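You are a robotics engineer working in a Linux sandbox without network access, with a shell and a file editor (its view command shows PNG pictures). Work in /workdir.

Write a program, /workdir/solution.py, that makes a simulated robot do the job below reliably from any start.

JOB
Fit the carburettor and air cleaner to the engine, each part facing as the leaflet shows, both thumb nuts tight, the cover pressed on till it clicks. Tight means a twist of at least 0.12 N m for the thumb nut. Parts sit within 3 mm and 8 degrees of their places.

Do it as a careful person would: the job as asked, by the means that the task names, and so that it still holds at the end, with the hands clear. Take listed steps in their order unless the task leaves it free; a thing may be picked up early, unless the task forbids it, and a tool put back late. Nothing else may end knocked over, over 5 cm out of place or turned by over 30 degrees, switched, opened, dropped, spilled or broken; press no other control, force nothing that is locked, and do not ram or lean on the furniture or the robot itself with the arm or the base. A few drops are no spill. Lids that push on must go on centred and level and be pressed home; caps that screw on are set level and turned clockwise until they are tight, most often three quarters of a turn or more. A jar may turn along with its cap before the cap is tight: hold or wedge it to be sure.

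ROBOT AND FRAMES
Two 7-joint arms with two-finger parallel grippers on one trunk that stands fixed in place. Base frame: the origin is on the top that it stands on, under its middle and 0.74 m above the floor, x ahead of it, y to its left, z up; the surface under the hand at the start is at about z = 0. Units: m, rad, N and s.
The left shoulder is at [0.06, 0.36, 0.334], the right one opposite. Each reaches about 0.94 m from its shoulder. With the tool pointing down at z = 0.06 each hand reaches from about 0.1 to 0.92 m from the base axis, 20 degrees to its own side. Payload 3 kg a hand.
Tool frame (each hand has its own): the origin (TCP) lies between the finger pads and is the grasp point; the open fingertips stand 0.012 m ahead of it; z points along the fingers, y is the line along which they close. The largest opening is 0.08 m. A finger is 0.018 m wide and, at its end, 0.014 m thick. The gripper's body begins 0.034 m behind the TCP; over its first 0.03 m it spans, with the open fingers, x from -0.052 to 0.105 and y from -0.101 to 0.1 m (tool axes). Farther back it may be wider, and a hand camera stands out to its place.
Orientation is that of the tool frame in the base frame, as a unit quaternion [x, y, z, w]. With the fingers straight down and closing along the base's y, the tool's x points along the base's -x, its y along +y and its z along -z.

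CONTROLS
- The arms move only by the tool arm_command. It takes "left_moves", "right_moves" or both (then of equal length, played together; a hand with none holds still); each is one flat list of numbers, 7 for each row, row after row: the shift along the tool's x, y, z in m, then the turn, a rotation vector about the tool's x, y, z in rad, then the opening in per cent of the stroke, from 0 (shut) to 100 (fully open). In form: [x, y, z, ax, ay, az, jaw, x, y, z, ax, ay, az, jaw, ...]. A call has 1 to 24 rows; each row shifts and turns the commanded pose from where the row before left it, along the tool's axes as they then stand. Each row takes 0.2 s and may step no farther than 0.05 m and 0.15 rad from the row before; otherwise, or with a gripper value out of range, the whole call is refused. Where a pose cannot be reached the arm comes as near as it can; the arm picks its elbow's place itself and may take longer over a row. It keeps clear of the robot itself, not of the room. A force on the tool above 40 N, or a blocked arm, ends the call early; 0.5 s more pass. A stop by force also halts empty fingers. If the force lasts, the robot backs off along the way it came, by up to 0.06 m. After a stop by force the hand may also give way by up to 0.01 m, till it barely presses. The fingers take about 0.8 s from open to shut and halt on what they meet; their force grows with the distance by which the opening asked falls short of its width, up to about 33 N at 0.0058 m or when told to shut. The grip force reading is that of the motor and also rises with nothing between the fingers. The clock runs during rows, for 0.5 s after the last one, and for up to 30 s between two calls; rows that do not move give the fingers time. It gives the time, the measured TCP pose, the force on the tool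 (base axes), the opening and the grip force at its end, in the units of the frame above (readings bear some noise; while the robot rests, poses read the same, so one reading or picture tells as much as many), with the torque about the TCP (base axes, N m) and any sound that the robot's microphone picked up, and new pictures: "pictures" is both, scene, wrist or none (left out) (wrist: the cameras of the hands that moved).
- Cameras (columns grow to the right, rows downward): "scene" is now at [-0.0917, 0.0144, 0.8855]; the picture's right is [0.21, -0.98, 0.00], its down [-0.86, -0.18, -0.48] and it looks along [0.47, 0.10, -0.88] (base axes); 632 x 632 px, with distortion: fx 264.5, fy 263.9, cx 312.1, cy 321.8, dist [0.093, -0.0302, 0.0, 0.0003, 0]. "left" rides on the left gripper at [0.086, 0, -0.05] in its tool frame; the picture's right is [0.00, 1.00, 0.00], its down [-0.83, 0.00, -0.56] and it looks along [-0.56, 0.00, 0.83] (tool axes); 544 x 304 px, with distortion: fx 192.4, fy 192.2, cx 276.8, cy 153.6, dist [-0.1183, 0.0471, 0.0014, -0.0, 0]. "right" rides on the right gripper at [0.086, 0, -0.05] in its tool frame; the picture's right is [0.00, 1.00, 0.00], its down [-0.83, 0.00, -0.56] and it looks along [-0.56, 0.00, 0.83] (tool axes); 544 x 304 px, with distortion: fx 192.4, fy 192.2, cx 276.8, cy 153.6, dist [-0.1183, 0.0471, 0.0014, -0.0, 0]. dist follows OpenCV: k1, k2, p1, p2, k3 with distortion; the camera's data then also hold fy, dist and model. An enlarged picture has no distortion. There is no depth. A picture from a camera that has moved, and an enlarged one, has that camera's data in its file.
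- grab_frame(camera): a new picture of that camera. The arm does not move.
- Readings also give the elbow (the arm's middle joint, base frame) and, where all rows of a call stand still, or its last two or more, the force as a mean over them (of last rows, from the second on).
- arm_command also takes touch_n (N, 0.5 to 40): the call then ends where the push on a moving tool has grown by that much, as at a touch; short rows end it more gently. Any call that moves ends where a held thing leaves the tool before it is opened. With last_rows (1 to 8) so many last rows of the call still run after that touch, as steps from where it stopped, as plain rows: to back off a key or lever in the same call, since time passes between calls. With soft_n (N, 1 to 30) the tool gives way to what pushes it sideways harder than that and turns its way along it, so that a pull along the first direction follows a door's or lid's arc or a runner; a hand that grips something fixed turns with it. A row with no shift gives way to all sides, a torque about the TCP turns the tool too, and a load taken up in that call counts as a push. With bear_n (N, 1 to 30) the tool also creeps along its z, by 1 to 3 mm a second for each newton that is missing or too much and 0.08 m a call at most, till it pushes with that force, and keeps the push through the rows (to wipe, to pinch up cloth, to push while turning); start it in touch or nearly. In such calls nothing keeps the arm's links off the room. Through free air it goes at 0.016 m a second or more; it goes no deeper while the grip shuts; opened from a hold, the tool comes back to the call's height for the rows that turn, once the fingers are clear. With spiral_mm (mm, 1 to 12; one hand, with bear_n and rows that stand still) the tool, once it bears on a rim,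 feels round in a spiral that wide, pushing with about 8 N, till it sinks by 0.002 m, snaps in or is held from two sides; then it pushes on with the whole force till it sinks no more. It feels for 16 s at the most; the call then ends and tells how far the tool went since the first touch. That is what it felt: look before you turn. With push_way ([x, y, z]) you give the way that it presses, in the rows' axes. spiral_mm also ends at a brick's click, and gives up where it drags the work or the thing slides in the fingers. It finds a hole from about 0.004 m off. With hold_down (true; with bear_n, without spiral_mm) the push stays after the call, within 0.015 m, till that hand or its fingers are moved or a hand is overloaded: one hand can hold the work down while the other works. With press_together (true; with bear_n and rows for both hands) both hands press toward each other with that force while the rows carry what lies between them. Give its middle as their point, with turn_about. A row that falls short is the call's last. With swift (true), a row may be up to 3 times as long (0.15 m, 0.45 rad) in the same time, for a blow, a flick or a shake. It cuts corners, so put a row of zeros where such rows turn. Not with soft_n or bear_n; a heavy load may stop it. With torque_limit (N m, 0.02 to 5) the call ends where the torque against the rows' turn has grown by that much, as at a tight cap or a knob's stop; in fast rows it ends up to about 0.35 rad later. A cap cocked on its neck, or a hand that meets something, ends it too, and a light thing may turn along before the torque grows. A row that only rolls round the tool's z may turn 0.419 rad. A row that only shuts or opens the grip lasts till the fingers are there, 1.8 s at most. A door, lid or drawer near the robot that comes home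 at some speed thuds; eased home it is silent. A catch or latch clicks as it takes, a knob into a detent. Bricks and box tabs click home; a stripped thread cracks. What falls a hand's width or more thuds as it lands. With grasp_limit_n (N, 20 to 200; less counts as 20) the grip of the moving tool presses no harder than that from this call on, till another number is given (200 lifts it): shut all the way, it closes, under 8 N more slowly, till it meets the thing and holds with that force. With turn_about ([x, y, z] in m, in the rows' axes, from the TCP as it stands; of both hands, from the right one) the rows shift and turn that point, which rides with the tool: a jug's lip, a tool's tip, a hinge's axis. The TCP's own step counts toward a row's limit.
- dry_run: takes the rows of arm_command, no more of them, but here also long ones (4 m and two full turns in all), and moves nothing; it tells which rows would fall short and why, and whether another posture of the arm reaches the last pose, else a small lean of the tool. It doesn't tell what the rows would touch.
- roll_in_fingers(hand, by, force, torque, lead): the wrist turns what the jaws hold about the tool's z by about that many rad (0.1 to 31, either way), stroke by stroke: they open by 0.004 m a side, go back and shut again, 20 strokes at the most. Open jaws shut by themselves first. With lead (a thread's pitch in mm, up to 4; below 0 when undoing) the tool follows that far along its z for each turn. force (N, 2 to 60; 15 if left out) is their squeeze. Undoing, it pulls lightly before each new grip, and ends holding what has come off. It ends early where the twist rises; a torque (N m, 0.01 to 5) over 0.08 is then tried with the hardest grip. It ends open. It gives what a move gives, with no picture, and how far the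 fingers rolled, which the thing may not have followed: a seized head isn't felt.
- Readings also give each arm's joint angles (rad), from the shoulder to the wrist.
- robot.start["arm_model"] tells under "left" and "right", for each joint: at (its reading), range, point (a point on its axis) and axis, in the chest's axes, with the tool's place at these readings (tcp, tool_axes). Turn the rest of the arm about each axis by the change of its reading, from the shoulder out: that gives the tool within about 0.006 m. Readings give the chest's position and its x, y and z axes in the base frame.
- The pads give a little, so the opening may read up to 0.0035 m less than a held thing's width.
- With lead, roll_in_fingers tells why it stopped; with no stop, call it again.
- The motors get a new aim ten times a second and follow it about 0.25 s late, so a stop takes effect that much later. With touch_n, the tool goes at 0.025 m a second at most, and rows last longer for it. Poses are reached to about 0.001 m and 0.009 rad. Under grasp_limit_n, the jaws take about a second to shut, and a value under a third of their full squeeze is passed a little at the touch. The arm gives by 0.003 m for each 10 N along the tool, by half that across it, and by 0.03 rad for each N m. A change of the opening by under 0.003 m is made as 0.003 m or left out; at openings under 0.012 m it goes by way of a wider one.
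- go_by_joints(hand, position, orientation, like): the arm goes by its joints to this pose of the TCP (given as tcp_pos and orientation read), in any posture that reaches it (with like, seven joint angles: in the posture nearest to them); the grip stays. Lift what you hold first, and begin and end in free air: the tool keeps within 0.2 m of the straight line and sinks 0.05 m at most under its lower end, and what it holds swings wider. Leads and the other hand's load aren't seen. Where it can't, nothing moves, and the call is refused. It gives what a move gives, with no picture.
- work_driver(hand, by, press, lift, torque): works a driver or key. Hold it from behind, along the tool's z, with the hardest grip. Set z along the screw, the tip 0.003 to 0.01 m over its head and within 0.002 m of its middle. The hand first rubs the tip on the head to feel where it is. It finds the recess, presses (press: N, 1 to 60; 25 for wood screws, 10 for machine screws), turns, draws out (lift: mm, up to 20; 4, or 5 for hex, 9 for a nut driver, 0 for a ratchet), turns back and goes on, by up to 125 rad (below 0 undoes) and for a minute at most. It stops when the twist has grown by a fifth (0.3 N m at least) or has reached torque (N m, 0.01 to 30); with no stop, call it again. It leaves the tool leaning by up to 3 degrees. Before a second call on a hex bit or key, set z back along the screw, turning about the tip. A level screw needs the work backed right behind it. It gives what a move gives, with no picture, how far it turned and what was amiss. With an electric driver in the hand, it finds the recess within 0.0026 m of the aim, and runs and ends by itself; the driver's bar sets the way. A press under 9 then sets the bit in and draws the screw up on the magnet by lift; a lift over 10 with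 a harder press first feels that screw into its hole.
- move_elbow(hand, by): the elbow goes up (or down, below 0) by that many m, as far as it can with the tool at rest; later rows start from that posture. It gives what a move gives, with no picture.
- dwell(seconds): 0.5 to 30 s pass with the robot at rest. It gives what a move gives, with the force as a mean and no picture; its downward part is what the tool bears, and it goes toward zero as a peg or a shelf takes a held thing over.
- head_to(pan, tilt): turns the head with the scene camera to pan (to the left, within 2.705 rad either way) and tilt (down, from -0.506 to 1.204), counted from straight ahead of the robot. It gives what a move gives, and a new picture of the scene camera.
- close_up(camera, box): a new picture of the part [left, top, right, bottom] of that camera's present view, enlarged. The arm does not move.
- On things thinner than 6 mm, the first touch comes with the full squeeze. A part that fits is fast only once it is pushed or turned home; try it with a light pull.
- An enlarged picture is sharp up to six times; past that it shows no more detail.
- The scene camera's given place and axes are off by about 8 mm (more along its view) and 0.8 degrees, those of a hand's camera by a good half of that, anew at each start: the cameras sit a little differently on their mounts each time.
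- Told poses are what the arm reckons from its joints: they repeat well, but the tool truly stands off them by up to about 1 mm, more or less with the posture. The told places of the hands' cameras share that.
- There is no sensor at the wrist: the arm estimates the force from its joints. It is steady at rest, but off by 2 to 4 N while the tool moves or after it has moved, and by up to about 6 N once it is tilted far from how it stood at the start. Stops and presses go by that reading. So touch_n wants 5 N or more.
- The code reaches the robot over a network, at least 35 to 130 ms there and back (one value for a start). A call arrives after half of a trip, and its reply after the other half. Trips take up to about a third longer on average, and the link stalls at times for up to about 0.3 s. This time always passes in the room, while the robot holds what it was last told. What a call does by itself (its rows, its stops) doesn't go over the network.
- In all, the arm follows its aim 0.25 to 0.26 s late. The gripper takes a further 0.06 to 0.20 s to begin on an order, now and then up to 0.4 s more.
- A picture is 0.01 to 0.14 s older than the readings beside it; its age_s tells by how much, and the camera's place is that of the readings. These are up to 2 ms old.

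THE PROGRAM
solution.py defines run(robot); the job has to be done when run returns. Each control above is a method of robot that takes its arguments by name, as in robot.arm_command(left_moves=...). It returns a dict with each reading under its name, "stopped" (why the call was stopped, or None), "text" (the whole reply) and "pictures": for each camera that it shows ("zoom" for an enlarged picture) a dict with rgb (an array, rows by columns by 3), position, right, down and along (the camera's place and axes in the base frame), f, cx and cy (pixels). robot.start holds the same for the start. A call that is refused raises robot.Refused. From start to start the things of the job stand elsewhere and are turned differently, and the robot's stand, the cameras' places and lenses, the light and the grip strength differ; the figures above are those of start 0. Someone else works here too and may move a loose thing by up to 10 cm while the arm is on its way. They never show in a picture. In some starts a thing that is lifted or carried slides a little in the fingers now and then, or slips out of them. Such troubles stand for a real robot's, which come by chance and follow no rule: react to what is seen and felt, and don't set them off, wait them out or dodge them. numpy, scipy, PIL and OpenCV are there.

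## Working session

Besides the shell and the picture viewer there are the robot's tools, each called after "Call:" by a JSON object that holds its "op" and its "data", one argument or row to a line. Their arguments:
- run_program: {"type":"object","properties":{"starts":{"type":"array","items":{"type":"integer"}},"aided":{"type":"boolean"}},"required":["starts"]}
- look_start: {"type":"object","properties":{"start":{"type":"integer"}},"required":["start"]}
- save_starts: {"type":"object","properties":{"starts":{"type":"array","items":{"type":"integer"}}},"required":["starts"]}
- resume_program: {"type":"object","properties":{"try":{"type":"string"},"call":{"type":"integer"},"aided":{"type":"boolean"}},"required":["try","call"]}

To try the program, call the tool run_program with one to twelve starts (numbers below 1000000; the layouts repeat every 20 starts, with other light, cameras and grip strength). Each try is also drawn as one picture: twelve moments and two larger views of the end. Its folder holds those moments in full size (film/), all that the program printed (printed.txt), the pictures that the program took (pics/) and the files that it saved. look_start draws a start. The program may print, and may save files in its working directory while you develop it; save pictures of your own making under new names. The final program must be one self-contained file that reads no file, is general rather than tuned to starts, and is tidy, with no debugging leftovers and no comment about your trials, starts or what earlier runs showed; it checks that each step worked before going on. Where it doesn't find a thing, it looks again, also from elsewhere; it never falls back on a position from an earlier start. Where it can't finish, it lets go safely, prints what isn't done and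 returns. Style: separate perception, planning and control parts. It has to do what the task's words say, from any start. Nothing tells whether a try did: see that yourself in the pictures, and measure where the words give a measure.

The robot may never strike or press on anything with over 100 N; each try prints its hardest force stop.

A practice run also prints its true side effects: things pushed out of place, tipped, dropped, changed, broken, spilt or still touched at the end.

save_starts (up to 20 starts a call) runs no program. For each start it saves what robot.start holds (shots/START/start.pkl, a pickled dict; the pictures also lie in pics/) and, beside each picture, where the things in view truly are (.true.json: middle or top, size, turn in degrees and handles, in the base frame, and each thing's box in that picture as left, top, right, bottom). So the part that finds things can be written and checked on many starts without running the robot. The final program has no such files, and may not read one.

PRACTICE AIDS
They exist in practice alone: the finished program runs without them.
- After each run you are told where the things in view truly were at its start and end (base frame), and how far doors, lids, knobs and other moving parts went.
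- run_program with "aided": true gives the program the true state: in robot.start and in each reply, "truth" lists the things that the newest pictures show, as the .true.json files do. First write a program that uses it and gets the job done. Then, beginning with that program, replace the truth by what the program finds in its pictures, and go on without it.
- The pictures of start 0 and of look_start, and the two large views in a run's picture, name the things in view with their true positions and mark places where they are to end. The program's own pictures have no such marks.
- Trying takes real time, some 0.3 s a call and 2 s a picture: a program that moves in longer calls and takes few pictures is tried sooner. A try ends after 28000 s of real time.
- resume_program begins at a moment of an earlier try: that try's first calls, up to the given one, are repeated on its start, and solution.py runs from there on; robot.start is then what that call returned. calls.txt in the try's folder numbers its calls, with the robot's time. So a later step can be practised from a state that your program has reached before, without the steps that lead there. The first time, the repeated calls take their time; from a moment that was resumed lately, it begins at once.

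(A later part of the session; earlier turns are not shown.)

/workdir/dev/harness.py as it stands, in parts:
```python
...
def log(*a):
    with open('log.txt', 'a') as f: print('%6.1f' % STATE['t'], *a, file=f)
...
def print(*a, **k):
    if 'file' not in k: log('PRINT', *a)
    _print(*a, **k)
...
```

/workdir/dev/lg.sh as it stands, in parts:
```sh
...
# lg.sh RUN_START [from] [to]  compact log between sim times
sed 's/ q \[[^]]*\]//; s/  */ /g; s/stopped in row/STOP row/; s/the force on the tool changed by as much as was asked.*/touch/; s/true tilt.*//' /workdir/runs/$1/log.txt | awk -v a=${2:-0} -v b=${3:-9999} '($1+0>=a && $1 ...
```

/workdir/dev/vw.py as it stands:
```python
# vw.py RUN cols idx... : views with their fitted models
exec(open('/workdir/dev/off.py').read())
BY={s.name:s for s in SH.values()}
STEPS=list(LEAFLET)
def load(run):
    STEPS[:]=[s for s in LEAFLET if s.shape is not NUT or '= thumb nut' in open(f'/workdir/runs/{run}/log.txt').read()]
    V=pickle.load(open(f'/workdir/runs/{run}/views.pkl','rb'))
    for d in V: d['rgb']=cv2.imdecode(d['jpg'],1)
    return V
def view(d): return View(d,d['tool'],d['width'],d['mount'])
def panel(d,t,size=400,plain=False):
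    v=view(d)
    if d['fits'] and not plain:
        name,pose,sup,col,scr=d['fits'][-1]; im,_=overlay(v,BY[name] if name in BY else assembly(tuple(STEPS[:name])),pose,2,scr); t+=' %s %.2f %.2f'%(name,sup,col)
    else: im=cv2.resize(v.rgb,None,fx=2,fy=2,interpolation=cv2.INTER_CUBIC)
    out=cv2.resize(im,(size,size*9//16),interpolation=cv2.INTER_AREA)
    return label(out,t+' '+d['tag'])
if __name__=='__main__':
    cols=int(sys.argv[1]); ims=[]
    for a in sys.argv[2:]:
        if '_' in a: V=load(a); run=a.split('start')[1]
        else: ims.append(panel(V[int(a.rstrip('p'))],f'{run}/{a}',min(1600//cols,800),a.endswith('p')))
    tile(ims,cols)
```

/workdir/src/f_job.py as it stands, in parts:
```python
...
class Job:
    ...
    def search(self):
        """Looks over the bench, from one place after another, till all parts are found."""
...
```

```bash
cd /workdir; for s in 61 64 66 68 69 71 73 74 78; do echo == $s $(tail -1 runs/018_start$s/log.txt); awk '/FRICTION/{f=1;next} f&&/arm 3/{print} f&&!/arm 3/{f=0}' runs/018_start$s/log.txt | python3 -c "
import sys,re
o=[]
for l in sys.stdin:
    p=re.search(r'p \[([^\]]*)\]',l).group(1).split(); F=re.search(r'F \[([^\]]*)\]',l).group(1).split(); g=re.search(r' g (\d+)',l).group(1)
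    o.append((float(p[2]),float(F[2])))
print('g',g,' '.join('%.1f/%.0f'%(z-o[0][0],f) for z,f in o))"; grep -E "tighten (refine|match)" runs/018_start$s/log.txt | python3 -c "
import sys,re
for l in sys.stdin:
    c=re.search(r'col \S+ \[([^\]]*)\]',l).group(1).split(); e=re.search(r'ERR \[([^\]]*)\].*yaw (\S+)',l); sup=re.search(r'sup (\S+)',l).group(1)
    if 'match' in l: print('\n  M',c[0],c[1],e and e.group(1),end=' :')
    print(' %.1f(%s|%s)'%(float(c[2])-165,sup[1:],e and e.group(2)[:-2]),end='')
print()"; done
```

```text
== 61 670.1 END cpu 33.7 real 1761
g 33 0.0/3 0.0/7 0.0/9 0.0/14 0.0/16 0.0/21 0.0/23 -0.1/28 -0.1/30 -0.2/35 -0.3/37 -0.2/0

  M 376. 27.7  1.  -0.3  0.2 : 6.2(.00|98) 5.9(.63|-127) 5.3(.60|1) 4.5(.60|124) 3.9(.60|-109) 3.2(.71|18) 2.7(.65|140) 2.0(.65|-98) 1.5(.74|33) 0.8(.75|155) 0.7(.73|100) 0.5(.75|99)
  M 375.3 72.4 0.3 0.4 1.  : 7.0(.00|-85) 5.9(.99|38) 5.3(.00|163) 4.6(.98|-73) 4.0(.99|53) 3.1(.99|175) 2.5(.99|-59) 2.1(.98|63) 1.5(.99|-174) 0.8(.00|-51) 0.6(.00|-86) 0.4(.98|-86)
== 64 1081.5 END cpu 42.9 real 2594
g 39 0.0/4 0.0/10 -0.1/12 -0.1/17 -0.6/19 -0.9/22 -1.0/25 -1.0/30 -1.0/33 -1.0/2

  M 374.8 -72.9 -0.2 -0.9  1.4 : 7.4(.99|83) 6.2(.69|-154) 5.2(.97|-26) 4.6(.99|102) 4.0(.00|-135) 3.3(.99|-9) 2.7(.99|113) 2.1(.00|-125) 1.4(.97|-3) 0.7(.95|130) 0.7(.98|78) 0.7(.97|77)
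  M 373.9 -27.9 -1.1  0.1  0.9 : 6.9(.00|-125) 5.9(.56|-2) 5.5(.62|123) 4.9(.64|-114) 4.5(.58|15) 3.9(.59|139) 3.1(.64|-94) 2.4(.65|32) 1.8(.71|155) 1.2(.71|-76) 1.1(.85|-133) 1.0(.92|-133)
== 66 620.1 END cpu 26.9 real 2105
g 31 0.0/1 0.0/6 0.0/8 0.0/12 -0.1/14 -0.5/15 -1.7/17 -2.9/17 -4.4/18 0.5/2 0.5/6 0.5/9 0.5/13 0.5/16 0.5/20 0.5/22 0.5/27 0.5/28 0.5/33 0.5/35 0.5/-1

  M 375.2 27.9  0.2 -0.1  0.4 : 6.4(.00|113) 5.7(.96|-122) 4.9(.00|1) 4.4(.99|124) 4.1(.00|-108) 3.5(.98|16) 2.8(.00|138) 2.2(.00|-99) 1.5(.99|29) 0.8(.99|154) 0.7(.98|115) 0.7(.98|114)
  M 375.1 27.7  0.1 -0.3  0.9 : 0.9(.99|114) 0.5(.99|113) 0.5(.97|112) 0.5(.00|112)
  M 375. 72.6 0.  0.6 0.9 : 6.9(.00|-35) 6.2(.99|87) 5.5(.00|-149) 4.9(.00|-27) 4.2(.00|105) 3.6(.00|-131) 2.9(.99|1) 2.3(.99|127) 1.6(.99|-107) 0.9(.99|17) 0.8(.00|-35) 0.8(.98|-35)
== 68 601.7 END cpu 26.9 real 1789
g 35 0.0/3 0.0/7 0.0/10 0.0/14 0.0/16 -0.5/21 -0.5/24 -0.7/26 -0.8/31 -0.8/32 -0.8/1

  M 374.8 27.8 -0.2 -0.2  0.4 : 6.4(.00|121) 5.8(.87|-113) 5.2(.90|10) 4.5(.92|133) 3.8(.98|-102) 3.2(.98|20) 2.6(.99|145) 1.9(.00|-90) 1.1(.00|32) 0.5(.98|162) 0.3(.00|109) 0.4(.99|108)
  M 374.7 71.8 -0.3 -0.2  1.  : 7.0(.00|157) 6.3(.98|-81) 5.4(.86|45) 4.7(.97|169) 4.1(.99|-66) 3.6(.99|61) 3.0(.99|-171) 2.3(.99|-39) 1.7(.98|85) 1.0(.00|-147) 0.9(.00|144) 0.9(.99|144)
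== 69 980.8 END cpu 33.7 real 2082
g 38 0.0/4 0.0/8 0.0/11 0.0/15 -0.1/18 -1.2/20 -1.3/22 -1.3/24 -1.3/28 -1.4/31 -1.4/35 -1.3/2

  M 376.1 27.4  1.1 -0.6  0.8 : 6.8(.00|107) 6.7(.48|-130) 6.6(.47|-7) 6.5(.41|119) 6.4(.37|-117) 5.2(.38|10) 4.2(.38|135) 3.9(.40|-100) 3.1(.42|27) 2.2(.47|153) 1.9(.36|99) 0.9(.38|97) 0.6(.44|95) 0.5(.45|94)
  M 375.9 71.1  0.9 -0.9  0.8 : 6.8(.99|-141) 6.2(.37|-18) 5.5(.37|114) 5.3(.38|-123) 5.4(.44|1) 4.7(.48|123) 4.3(.46|-113) 4.1(.45|16) 4.1(.44|139) 4.6(.44|-99) 4.4(.44|-152) 4.5(.43|-152) 4.7(.45|-153) 4.4(.41|-153) 4.4(.44|-153) 4.5(.44|-153) 4.3(.45|-154) 4.4(.43|-154) 4.4(.36|-154)
  M 375.2 71.9 -0.8  0.9  1.1 : 1.1(.99|-154) 0.6(.93|-154) 0.5(.00|-155) 0.5(.00|-155)
== 71 567.2 END cpu 27.5 real 1747
g 31 0.0/3 0.0/7 0.0/10 -0.1/15 -0.3/17 -0.7/18 -0.7/22 -0.8/27 -0.8/29 -0.9/34 -0.9/36 -0.8/0

  M 374.2 27.4 -0.8 -0.6  1.3 : 7.3(.00|-130) 6.6(.92|-8) 6.0(.97|116) 5.3(.95|-121) 4.7(.97|10) 4.0(.99|132) 3.4(.00|-106) 2.8(.99|20) 2.2(.99|142) 1.5(.98|-88) 1.2(.99|-129) 1.3(.00|-130)
  M 374.5 71.1 -0.5 -0.9  1.5 : 7.5(.00|28) 6.6(.82|154) 5.9(.89|-83) 5.2(.97|39) 4.6(.99|168) 4.0(.98|-68) 3.3(.00|56) 2.9(.00|-177) 2.2(.93|-49) 0.9(.99|74) 1.2(.00|28) 1.3(.99|28)
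== 73 649.9 END cpu 32.6 real 1844
g 43 0.0/2 0.0/7 0.0/9 0.0/15 0.0/16 -0.1/21 -0.1/23 -0.6/27 -0.7/30 -0.7/32 -0.7/-0

  M 375.5 27.6  0.5 -0.4  1.  : 7.0(.00|-102) 6.1(.96|26) 5.5(.99|154) 4.9(.99|-82) 4.5(.00|51) 3.8(.99|176) 3.2(.96|-61) 2.6(.00|66) 1.9(.98|-172) 1.2(.96|-46) 1.0(.97|-124) 1.1(.96|-126)
  M 375.3 71.4  0.3 -0.6  1.4 : 7.4(.00|-36) 6.1(.97|89) 5.3(.96|-148) 4.7(.98|-24) 4.1(.00|99) 3.5(.99|-138) 2.8(.00|-16) 2.1(.99|109) 1.4(.98|-124) 0.8(.00|-1) 0.8(.97|-59)
== 74 662.4 END cpu 26.5 real 1837
g 34 0.0/3 0.0/5 0.0/11 -0.1/12 -0.1/17 -0.1/19 -0.9/22 -1.9/22 -3.2/22 -4.1/23 0.5/2 0.5/7 0.5/9 0.5/14 0.5/16 0.5/21 0.5/23 0.5/28 0.4/30 0.4/32 0.5/1

  M 374.5 29.6 -0.5  1.6  0.1 : 6.1(.99|165) 6.1(.67|-69) 5.8(.63|55) 5.5(.59|-176) 4.5(.58|-52) 3.9(.69|77) 3.1(.62|-160) 2.5(.68|-36) 1.8(.70|90) 1.1(.67|-146) 1.2(.73|152) 1.1(.67|149)
  M 374.1 29.2 -0.9  1.2  0.3 : 0.3(.00|149) 0.6(.69|147) 0.5(.76|147) 0.4(.67|146)
  M 373.9 71.5 -1.1 -1.5  1.7 : 7.7(.00|52) 7.2(.66|174) 6.7(.65|-65) 6.0(.68|58) 5.4(.73|-175) 4.7(.77|-52) 4.0(.76|71) 3.3(.81|-159) 2.7(.85|-32) 2.1(.98|92) 1.8(.99|37) 1.9(.99|37)
== 78 711.6 END cpu 42.1 real 2182
g 41 0.0/3 -0.1/8 -0.1/9 -0.1/14 -0.1/16 -0.4/20 -0.5/22 -0.5/27 -0.6/29 -0.6/34 -0.7/36 -0.5/1

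  M 373.9 26.9 -1.1 -1.1  1.4 : 1.4(.00|-75) 0.0(.99|46) 0.0(.97|171) 0.1(.99|-65)
  M 374.3 71.2 -0.7 -0.8  1.4 : 7.4(.00|-70) 7.2(.82|54) 7.1(.81|-175) 6.7(.78|-50) 6.0(.84|72) 6.1(.79|-164) 6.7(.88|-36) 6.6(.87|92) 6.8(.87|-145) 6.8(.95|-23) 7.1(.84|-75) 7.6(.84|-93) 7.5(.87|-93) 7.8(.89|-93) 7.9(.81|-93) 8.0(.90|-94) 7.8(.89|-94) 7.9(.92|-94) 8.0(.89|-94)
```

```bash
cd /workdir; awk '/===== thumb nut/{f=1} f' runs/018_start78/log.txt | sed 's/ q \[[^]]*\]//; s/  */ /g; s/the force on the tool changed by as much as was asked.*/touch/; s/stopped in row/STOP/' | cut -c1-200 | head -78 | grep -v "arm 3 p"
```

```text
 280.1 ===== thumb nut cpu 18.9 real 561
 280.1 PLAN thumb nut right angle 0 relpitch 12 tilt 12 cost 1.55 [ 1.3 -0.3 -0.2 2.5 -0.3 0.9 1.4]
 284.1 #238 r go_ 0 p [256.3 44.8 299.6] F [0.2 0.1 0.4] w 76.0 g 0 
 285.7 #240 r arm 5 p [256.5 44.1 109.7] F [-0.4 1.4 0.1] w 27.7 g 0 
 285.7 v86 pick track thumb nut sup 1.00 col 0.71 [272.4 43.7 19.7] tilt 0.0 yaw -0.3 ERR [-1.6 -0.3 0.7] true tilt 0 yaw 93.0
 288.9 #242 r arm 12 {'touch_n': 11.0} p [265.9 44.1 54.3] F [1.5 0.6 0. ] w 27.7 g 0 
 288.9 v87 pick track thumb nut sup 0.99 col 0.33 [272.3 43.9 19.4] tilt 0.0 yaw -0.4 ERR [-1.7 -0.1 0.4] true tilt 0 yaw 93.0
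 288.9 v87 pick refine thumb nut sup 0.98 col 0.34 [272.9 43.7 19.2] tilt 0.5 yaw -0.6 ERR [-1.1 -0.3 0.2] true tilt 0 yaw 93.0
 288.9 v87 pick settle thumb nut sup 0.98 col 0.34 [272.9 43.7 19.2] tilt 0.0 yaw -0.7 ERR [-1.1 -0.3 0.2] true tilt 0 yaw 93.0
 290.0 #244 r arm 2 p [267.4 44.2 48.3] F [ 1. -0.2 0.1] w 27.7 g 0 
 291.4 #245 r arm 4 {'touch_n': 7.0} p [271.9 44.5 29. ] F [1. 1.2 0.3] w 27.7 g 0 
 292.5 #246 r arm 2 {'grasp_limit_n': 200} p [271.9 44.5 28.8] F [1.1 1.3 0.7] w 14.9 g 41 
 294.2 #247 r arm 5 p [257.1 44.3 109.2] F [-0.2 0.3 -0.5] w 14.9 g 41 
 295.8 #248 r arm 5 p [256.5 44.5 299.9] F [1.3 0.5 0.7] w 14.9 g 41 
 297.3 #249 r go_ 0 p [265.3 45.4 295.3] F [ 1.4 -0.5 0.7] w 0.0 g 32 heard: thud | stopped (right hand): the held thing left the tool; the commanded pose is now the measured one
 297.3 PRINT thumb nut: the arm fell short
 298.2 #250 r arm 2 p [265.2 45.4 295.3] F [ 1.4 -0.5 0.6] w 0.0 g 31 
 299.4 #251 r arm 2 p [265.2 45.4 295.2] F [ 1.4 -0.6 0.7] w 8.0 g 0 
 301.6 #252 r go_ 0 p [ 365.3 -190.4 420.1] F [0.5 2.3 0.3] w 8.0 g 0 
 301.6 v89 seek identify thumb nut sup 0.99 col 0.56 [240.6 119.4 18.1] tilt 0.0 yaw 0.7 ERR [-0.4 1.4 -0.9] true tilt 180 yaw -164.0
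 301.6 PLAN thumb nut right angle 0 relpitch 0 tilt 0 cost 1.39 [ 1.2 -0.1 -0. 2.2 -0. 1. 1.2]
 304.6 #255 r go_ 0 p [240.2 119.5 299.6] F [-0.3 0.5 0.8] w 8.0 g 0 
 306.2 #257 r arm 5 p [240.3 119.5 109.2] F [ 0.8 -0.1 0.1] w 27.9 g 0 
 306.2 v90 pick track thumb nut sup 1.00 col 0.50 [239.5 117.7 20.7] tilt 0.0 yaw 0.4 ERR [-1.5 -0.3 1.7] true tilt 180 yaw -164.0
 309.1 #259 r arm 11 {'touch_n': 11.0} p [239.3 118. 56.3] F [ 0.7 -0.6 0.7] w 27.9 g 0 
 309.1 v91 pick track thumb nut sup 1.00 col 0.49 [239.7 117.6 19.3] tilt 0.0 yaw 0.4 ERR [-1.3 -0.4 0.3] true tilt 180 yaw -164.0
 309.1 v91 pick refine thumb nut sup 0.99 col 0.54 [241.1 117.7 18.2] tilt 2.3 yaw -0.3 ERR [ 0.1 -0.3 -0.8] true tilt 180 yaw -164.0
 309.1 v91 pick settle thumb nut sup 0.99 col 0.50 [240.8 117.7 18.5] tilt 0.0 yaw -0.3 ERR [-0.2 -0.3 -0.5] true tilt 180 yaw -164.0
 310.4 #261 r arm 2 p [241.1 118.1 48.8] F [ 0.5 -0.4 0.9] w 27.9 g 0 
 311.8 #262 r arm 4 {'touch_n': 7.0} p [241.1 117.9 29.4] F [ 0.1 0.1 -0.3] w 27.9 g 0 
 312.9 #263 r arm 2 {'grasp_limit_n': 200} p [241.1 117.9 29.2] F [ 0.2 0.1 -0.3] w 14.9 g 41 
 314.4 #264 r arm 5 p [239.9 118.9 109.6] F [ 0.4 0.3 -0.1] w 14.9 g 41 
 316.0 #265 r arm 5 p [240.3 119.6 299.4] F [-0.2 1. 0.4] w 14.9 g 41 
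 319.3 #266 r go_ 0 p [374.5 27.8 248.7] F [-0.3 1.8 0.5] w 14.9 g 40 
 319.3 v92 sight_load match thumb nut sup 1.00 col 0.58 [374.6 26.9 239.1] tilt 1.9 yaw 90.0 ERR [-0.4 -1.1 1.1] true tilt 180 yaw -73.0
 319.3 v93 sight_engine match engine sup 0.77 col 0.76 [375. 49.3 98.1] tilt 0.0 yaw -90.2 ERR [ 0. -0.7 0.1] true tilt 0 yaw -90.0
 321.1 #270 r arm 4 p [374.4 28.3 197.6] F [-0.5 0.2 1.4] w 14.7 g 41 
 321.1 v94 sight_load match thumb nut sup 1.00 col 0.34 [374.5 27.6 187.9] tilt 0.2 yaw 90.0 ERR [-0.5 -0.4 0.9] true tilt 178 yaw -76.0
 321.1 v94 sight_load refine thumb nut sup 1.00 col 0.34 [374.5 27.7 187.9] tilt 0.1 yaw 90.0 ERR [-0.5 -0.3 0.9] true tilt 178 yaw -76.0
 322.1 #272 r arm 1 p [374.6 28.2 194.4] F [-0.4 0.2 0.9] w 14.7 g 41 
 323.8 #273 r arm 6 {'touch_n': 11.0} p [374.7 28. 179.8] F [ 0.9 -0.4 0.2] w 14.7 g 41 
 325.1 #274 r arm 2 {'touch_n': 11.0} p [374.7 28. 175.5] F [ 0.2 -0.1 1.5] w 14.7 g 41 STOP 2 (right hand): touch
 326.4 #275 r arm 2 p [374.7 27.9 175.4] F [0.3 0.1 0.8] w 23.7 g 0 
 328.4 #277 r arm 1 p [374.8 28.2 254.4] F [ 0.4 0.6 -0.2] w 23.7 g 0 
 328.4 v95 <genexpr> refine thumb nut sup 0.96 col 0.07 [374.6 27.3 166. ] tilt 0.2 yaw -89.8 ERR [-0.4 -0.7 1. ] true tilt 180 yaw -75.0
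 328.4 v95 <genexpr> refine thumb nut sup 0.76 col 0.44 [374.4 27.3 172.1] tilt 2.1 yaw -89.8 ERR [-0.6 -0.7 7.1] true tilt 180 yaw -75.0
 331.6 #279 r go_ 0 p [346.6 26.8 250.8] F [ 0.6 -0.1 0.5] w 23.7 g 0 
 331.6 v96 <genexpr> refine thumb nut sup 0.99 col 0.18 [374.5 28.2 166.1] tilt 0.5 yaw -89.8 ERR [-0.5 0.2 1.1] true tilt 180 yaw -75.0
 331.6 v96 <genexpr> refine thumb nut sup 0.68 col 0.32 [375. 27.9 169.8] tilt 1.9 yaw -89.8 ERR [ 0. -0.1 4.8] true tilt 180 yaw -75.0
 333.7 #281 r go_ 0 p [374.7 27.2 245.3] F [0.2 1. 0.6] w 23.7 g 0 
 334.9 v97 tighten match thumb nut sup 1.00 col 0.12 [373.9 26.9 166.4] tilt 0.0 yaw -89.8 ERR [-1.1 -1.1 1.4] true tilt 180 yaw -75.0
 335.8 #284 r arm 1 p [374.2 27.5 197.4] F [0.4 1.2 0.1] w 26.9 g 0 
 337.4 #285 r arm 5 {'touch_n': 7.0} p [374.8 27.6 175.8] F [0.8 0.6 0.8] w 26.9 g 0 
 339.3 #286 r arm 7 p [374.2 27.6 175.7] F [ 1.2 0.5 -0.5] w 26.9 g 0 
 345.5 #287 r arm 24 {'grasp_limit_n': 200} p [374.3 27.4 175.1] F [0.7 0.3 1.1] w 26.2 g 0 
 345.5 v98 tighten refine thumb nut sup 0.99 col 0.03 [373.8 27. 165. ] tilt 0.0 yaw -89.8 ERR [-1.2 -1. -0. ] true tilt 180 yaw 46.0
 351.4 #289 r arm 24 {'grasp_limit_n': 200} p [374.5 27.6 175.7] F [0.6 0.6 0. ] w 26.0 g 0 
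 351.4 v99 tighten refine thumb nut sup 0.97 col 0.06 [373.8 27. 165. ] tilt 0.0 yaw -89.8 ERR [-1.2 -1. 0. ] true tilt 180 yaw 171.0
 357.3 #291 r arm 24 {'grasp_limit_n': 200} p [374.1 27.7 175.5] F [ 0.3 1.5 -0.1] w 25.6 g 0 
 357.3 v100 tighten refine thumb nut sup 0.99 col 0.01 [373.8 27.1 165.1] tilt 0.0 yaw -89.8 ERR [-1.2 -0.9 0.1] true tilt 180 yaw -65.0
 362.6 #293 r arm 23 p [373.9 27.1 245.2] F [0.6 0.4 0.3] w 25.6 g 0 
 365.1 #295 r arm 4 {'touch_n': 7.0} p [374.8 27.7 180.1] F [-0.1 -0.3 0.1] w 25.6 g 0 
 366.4 #296 r arm 2 {'grasp_limit_n': 200} p [374.8 27.7 180.1] F [ 0. -0.3 0.2] w 14.9 g 42 
 366.4 FRICTION
```

```bash
cd /workdir; python3 dev/vw.py 3 018_start78 86p 87p 92p 90p 91p 89p 018_start61 $(grep -E "pick track thumb" runs/018_start61/log.txt | awk '{print substr($2,2)"p"}' | head -6)
```

```text
(no output)
```

View /workdir/pics/a.png

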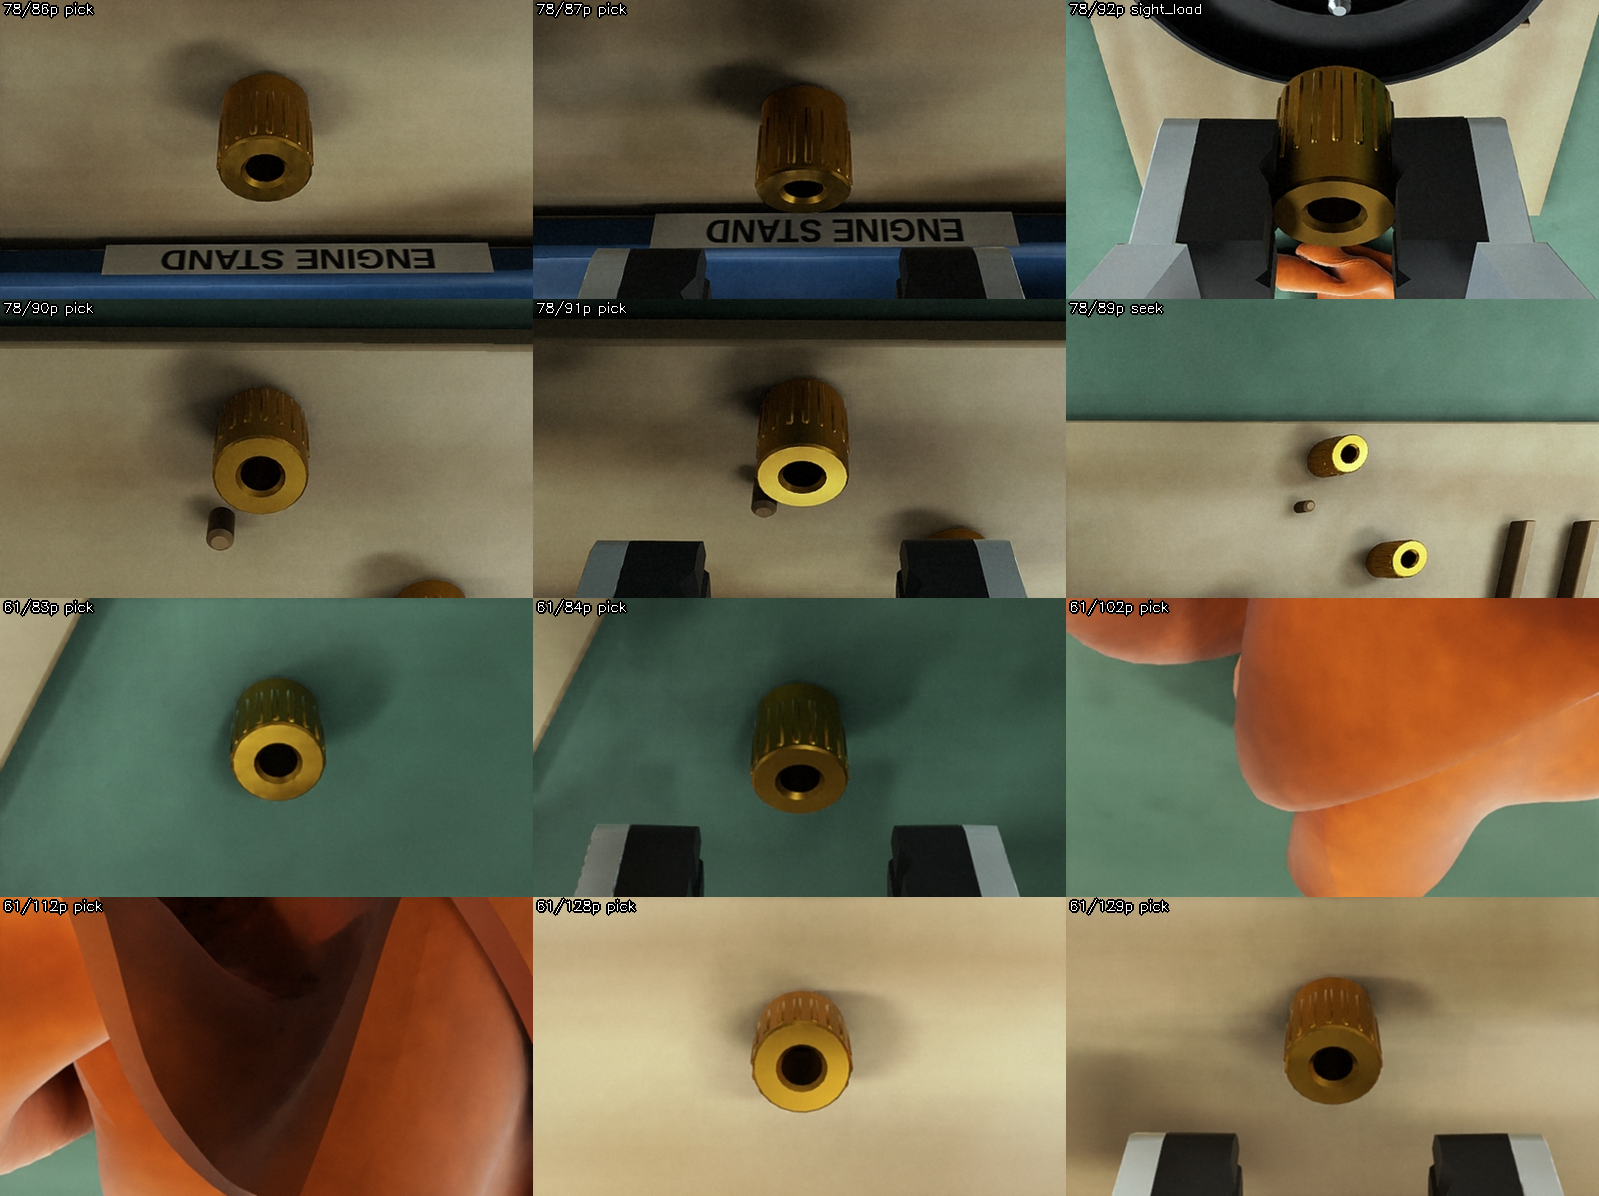

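```bash
cd /workdir; cat > dev/ev.sh <<'E'
#!/bin/bash
# ev.sh RUN t0 t1 : events only
sed 's/ q \[[^]]*\]//; s/  */ /g; s/\[ /[/g; s/stopped in row/STOP/; s/the force on the tool changed by as much as was asked.*/touch/; s/; the commanded pose.*//; s/true tilt/T/' /workdir/runs/$1/log.txt | awk -v a=${2:-0} -v b=${3:-9999} '($1+0>=a && $1+0<=b)' | grep -E "${G:-PLAN|PRINT|STOP|stopped|heard|REFUSED|DRY|=====| v[0-9]+ }" | grep -v -E "${X:-pick refine|genexpr}" | cut -c1-${W:-170}
E
chmod +x dev/ev.sh; dev/ev.sh 018_start70 190 330 | head -60
```

```text
 192.0 ===== carburettor cpu 11.5 real 285
 192.0 PLAN carburettor left angle 90 relpitch 0 tilt 0 cost 0.30 [-0.1 -0.5 -0. 2.6 -0. 1. -0.4]
 196.5 v56 pick track carburettor sup 0.84 col 0.71 [439.5 401.9 26.8] tilt 1.4 yaw 70.8 ERR [2. -0.5 0. ] T 0 yaw 71.0
 200.0 v57 pick track carburettor sup 0.94 col 0.39 [438.5 402.1 27.7] tilt 0.0 yaw 71.3 ERR [0.9 -0.2 0.7] T 0 yaw 71.0
 200.0 v57 pick settle carburettor sup 0.80 col 0.40 [438.8 402.1 27.5] tilt 0.0 yaw 71.2 ERR [1.3 -0.2 0.5] T 0 yaw 71.0
 211.6 v58 sight_load match carburettor sup 0.94 col 0.35 [375.3 149.5 247.1] tilt 1.0 yaw -90.4 ERR [-0.2 -0.5 1.2] T 0 yaw -90.0
 211.6 v58 sight_load refine carburettor sup 0.94 col 0.33 [374.7 149.5 246.8] tilt 0.1 yaw -90.0 ERR [-0.8 -0.5 0.8] T 0 yaw -90.0
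 211.6 v59 sight_engine match engine sup 0.92 col 0.90 [374.6 149.4 98. ] tilt 0.0 yaw -90.2 ERR [-0.4 -0.6 0. ] T 0 yaw -90.0
 213.7 v60 sight_load match carburettor sup 0.81 col 0.33 [374.4 149.9 196.8] tilt 2.4 yaw -91.6 ERR [-2.1 0.1 1.1] T 0 yaw -90.0
 216.6 #167 l arm 6 {'touch_n': 11.0} p [374.8 150. 203.1] F [0.1 0.3 1. ] w 57.9 g 29 STOP 5 (left hand): touch
 217.7 v61 sight_load match carburettor sup 0.94 col 0.32 [375.9 148.6 190.6] tilt 1.8 yaw -89.7 ERR [-0.6 -0.4 0.4] T 2 yaw -89.0
 223.3 #172 l arm 9 {'touch_n': 11.0} p [374.7 149.9 155.5] F [3.2 0.6 0.2] w 57.9 g 29 STOP 9 (left hand): touch
 227.1 ===== filter base cpu 12.9 real 412
 227.1 PLAN filter base right angle 45 relpitch 0 tilt 0 cost 0.82 [0.8 -0.1 -0.1 2.3 -0. 1. -0.1]
 237.3 v63 pick track filter base sup 0.89 col 0.98 [456.8 -45. 16.6] tilt 1.4 yaw 0.2 ERR [-0.2 -0. -0.4] T 0 yaw 1.0
 240.6 v64 pick track filter base sup 0.31 col 0.99 [449.9 -65.3 2.4] tilt 0.0 yaw -48.4 ERR [21.9 26.7 -14.6] T 0 yaw 1.0
 240.6 PRINT filter base: it is no longer where it was
 245.7 v66 seek identify filter base sup 0.97 col 0.99 [427.7 -90.8 19.2] tilt 0.0 yaw 1.1 ERR [-0.3 1.2 2.2] T 0 yaw 1.0
 245.7 PLAN filter base right angle 45 relpitch 0 tilt 0 cost 0.76 [0.7 -0.2 -0.1 2.4 -0. 1. -0.2]
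 250.2 v67 pick track filter base sup 0.89 col 0.97 [428.4 -91.5 16.5] tilt 1.5 yaw 0.6 ERR [0.4 0.5 -0.5] T 0 yaw 1.0
 253.5 v68 pick track filter base sup 0.86 col 0.98 [428.4 -91.7 16.9] tilt 1.1 yaw 0.1 ERR [0.4 0.3 -0.1] T 0 yaw 1.0
 253.5 v68 pick settle filter base sup 0.85 col 0.98 [428.4 -91.7 16.8] tilt 1.2 yaw 0.5 ERR [0.4 0.3 -0.2] T 0 yaw 1.0
 256.7 #196 r arm 5 {'touch_n': 7.0} p [428.9 -91.8 26.5] F [0.9 -0.4 -0.3] w 75.9 g 0 STOP 5 (right hand): touch
 263.2 #200 r go_ 0 p [411.8 31.6 290.5] F [1.4 -0.7 -0.3] w 20.1 g 0 heard: thud | stopped (right hand): the held thing left the tool
 263.2 PRINT filter base: the arm fell short
 267.9 v70 seek identify filter base sup 0.80 col 0.99 [438.3 32.9 19. ] tilt 2.8 yaw 46.6 ERR [0.3 2.9 -7. ] T 9 yaw 47.0
 267.9 PLAN filter base right angle 90 relpitch 0 tilt 3 cost 1.26 [0.7 -0. 0.1 2.2 0. 0.9 -1.6]
 274.5 v71 pick track filter base sup 0.69 col 0.99 [437.3 31.5 19.4] tilt 2.7 yaw 43.0 ERR [-0.7 1.5 -6.6] T 9 yaw 47.0
 278.0 v72 pick track filter base sup 0.51 col 1.00 [437.2 32.1 20.5] tilt 0.0 yaw 39.9 ERR [-0.8 2.1 -5.5] T 9 yaw 47.0
 278.0 PRINT filter base: it is no longer where it was
 285.1 v74 seek identify filter base sup 0.80 col 1.00 [439. 32.4 19.5] tilt 3.0 yaw 47.4 ERR [1. 2.4 -6.5] T 9 yaw 47.0
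 285.1 PLAN filter base right angle 90 relpitch 0 tilt 3 cost 1.31 [0.7 -0. 0.1 2.2 -0. 0.9 -1.6]
 291.7 v75 pick track filter base sup 0.65 col 0.99 [437.7 31.4 20.3] tilt 3.7 yaw 42.9 ERR [-0.3 1.4 -5.7] T 9 yaw 47.0
 294.9 v76 pick track filter base sup 0.55 col 1.00 [437.7 32. 21.2] tilt 2.7 yaw -1.3 ERR [-0.3 2. -4.8] T 9 yaw 47.0
 294.9 PRINT filter base: it is no longer where it was
 302.1 v78 seek identify filter base sup 0.82 col 1.00 [438.8 32.4 18.9] tilt 3.4 yaw 47.8 ERR [0.8 2.4 -7.1] T 9 yaw 47.0
 302.1 PLAN filter base right angle 90 relpitch 0 tilt 3 cost 1.36 [0.7 -0. 0.1 2.2 -0. 0.9 -1.6]
 308.7 v79 pick track filter base sup 0.64 col 0.99 [437.8 31.8 19.6] tilt 3.0 yaw 43.8 ERR [-0.2 1.8 -6.4] T 9 yaw 47.0
 312.2 v80 pick track filter base sup 0.55 col 1.00 [437.8 31.9 22. ] tilt 0.0 yaw 55.7 ERR [-0.2 1.9 -4. ] T 9 yaw 47.0
 312.2 PRINT filter base: it is no longer where it was
 319.4 v82 seek identify filter base sup 0.77 col 1.00 [439. 32.6 20.3] tilt 0.0 yaw 44.5 ERR [1. 2.6 -5.7] T 9 yaw 47.0
 319.4 PLAN filter base right angle 90 relpitch 0 tilt 0 cost 1.14 [0.7 0. 0.1 2.1 -0. 1. -1.5]
 325.7 v83 pick track filter base sup 0.62 col 0.99 [437.7 31.8 21. ] tilt 0.0 yaw 43.0 ERR [-0.3 1.8 -5. ] T 9 yaw 47.0
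 328.9 v84 pick track filter base sup 0.58 col 1.00 [437.8 31.5 23.1] tilt 0.0 yaw 47.8 ERR [-0.2 1.5 -2.9] T 9 yaw 47.0
 328.9 PRINT filter base: it is no longer where it was
```

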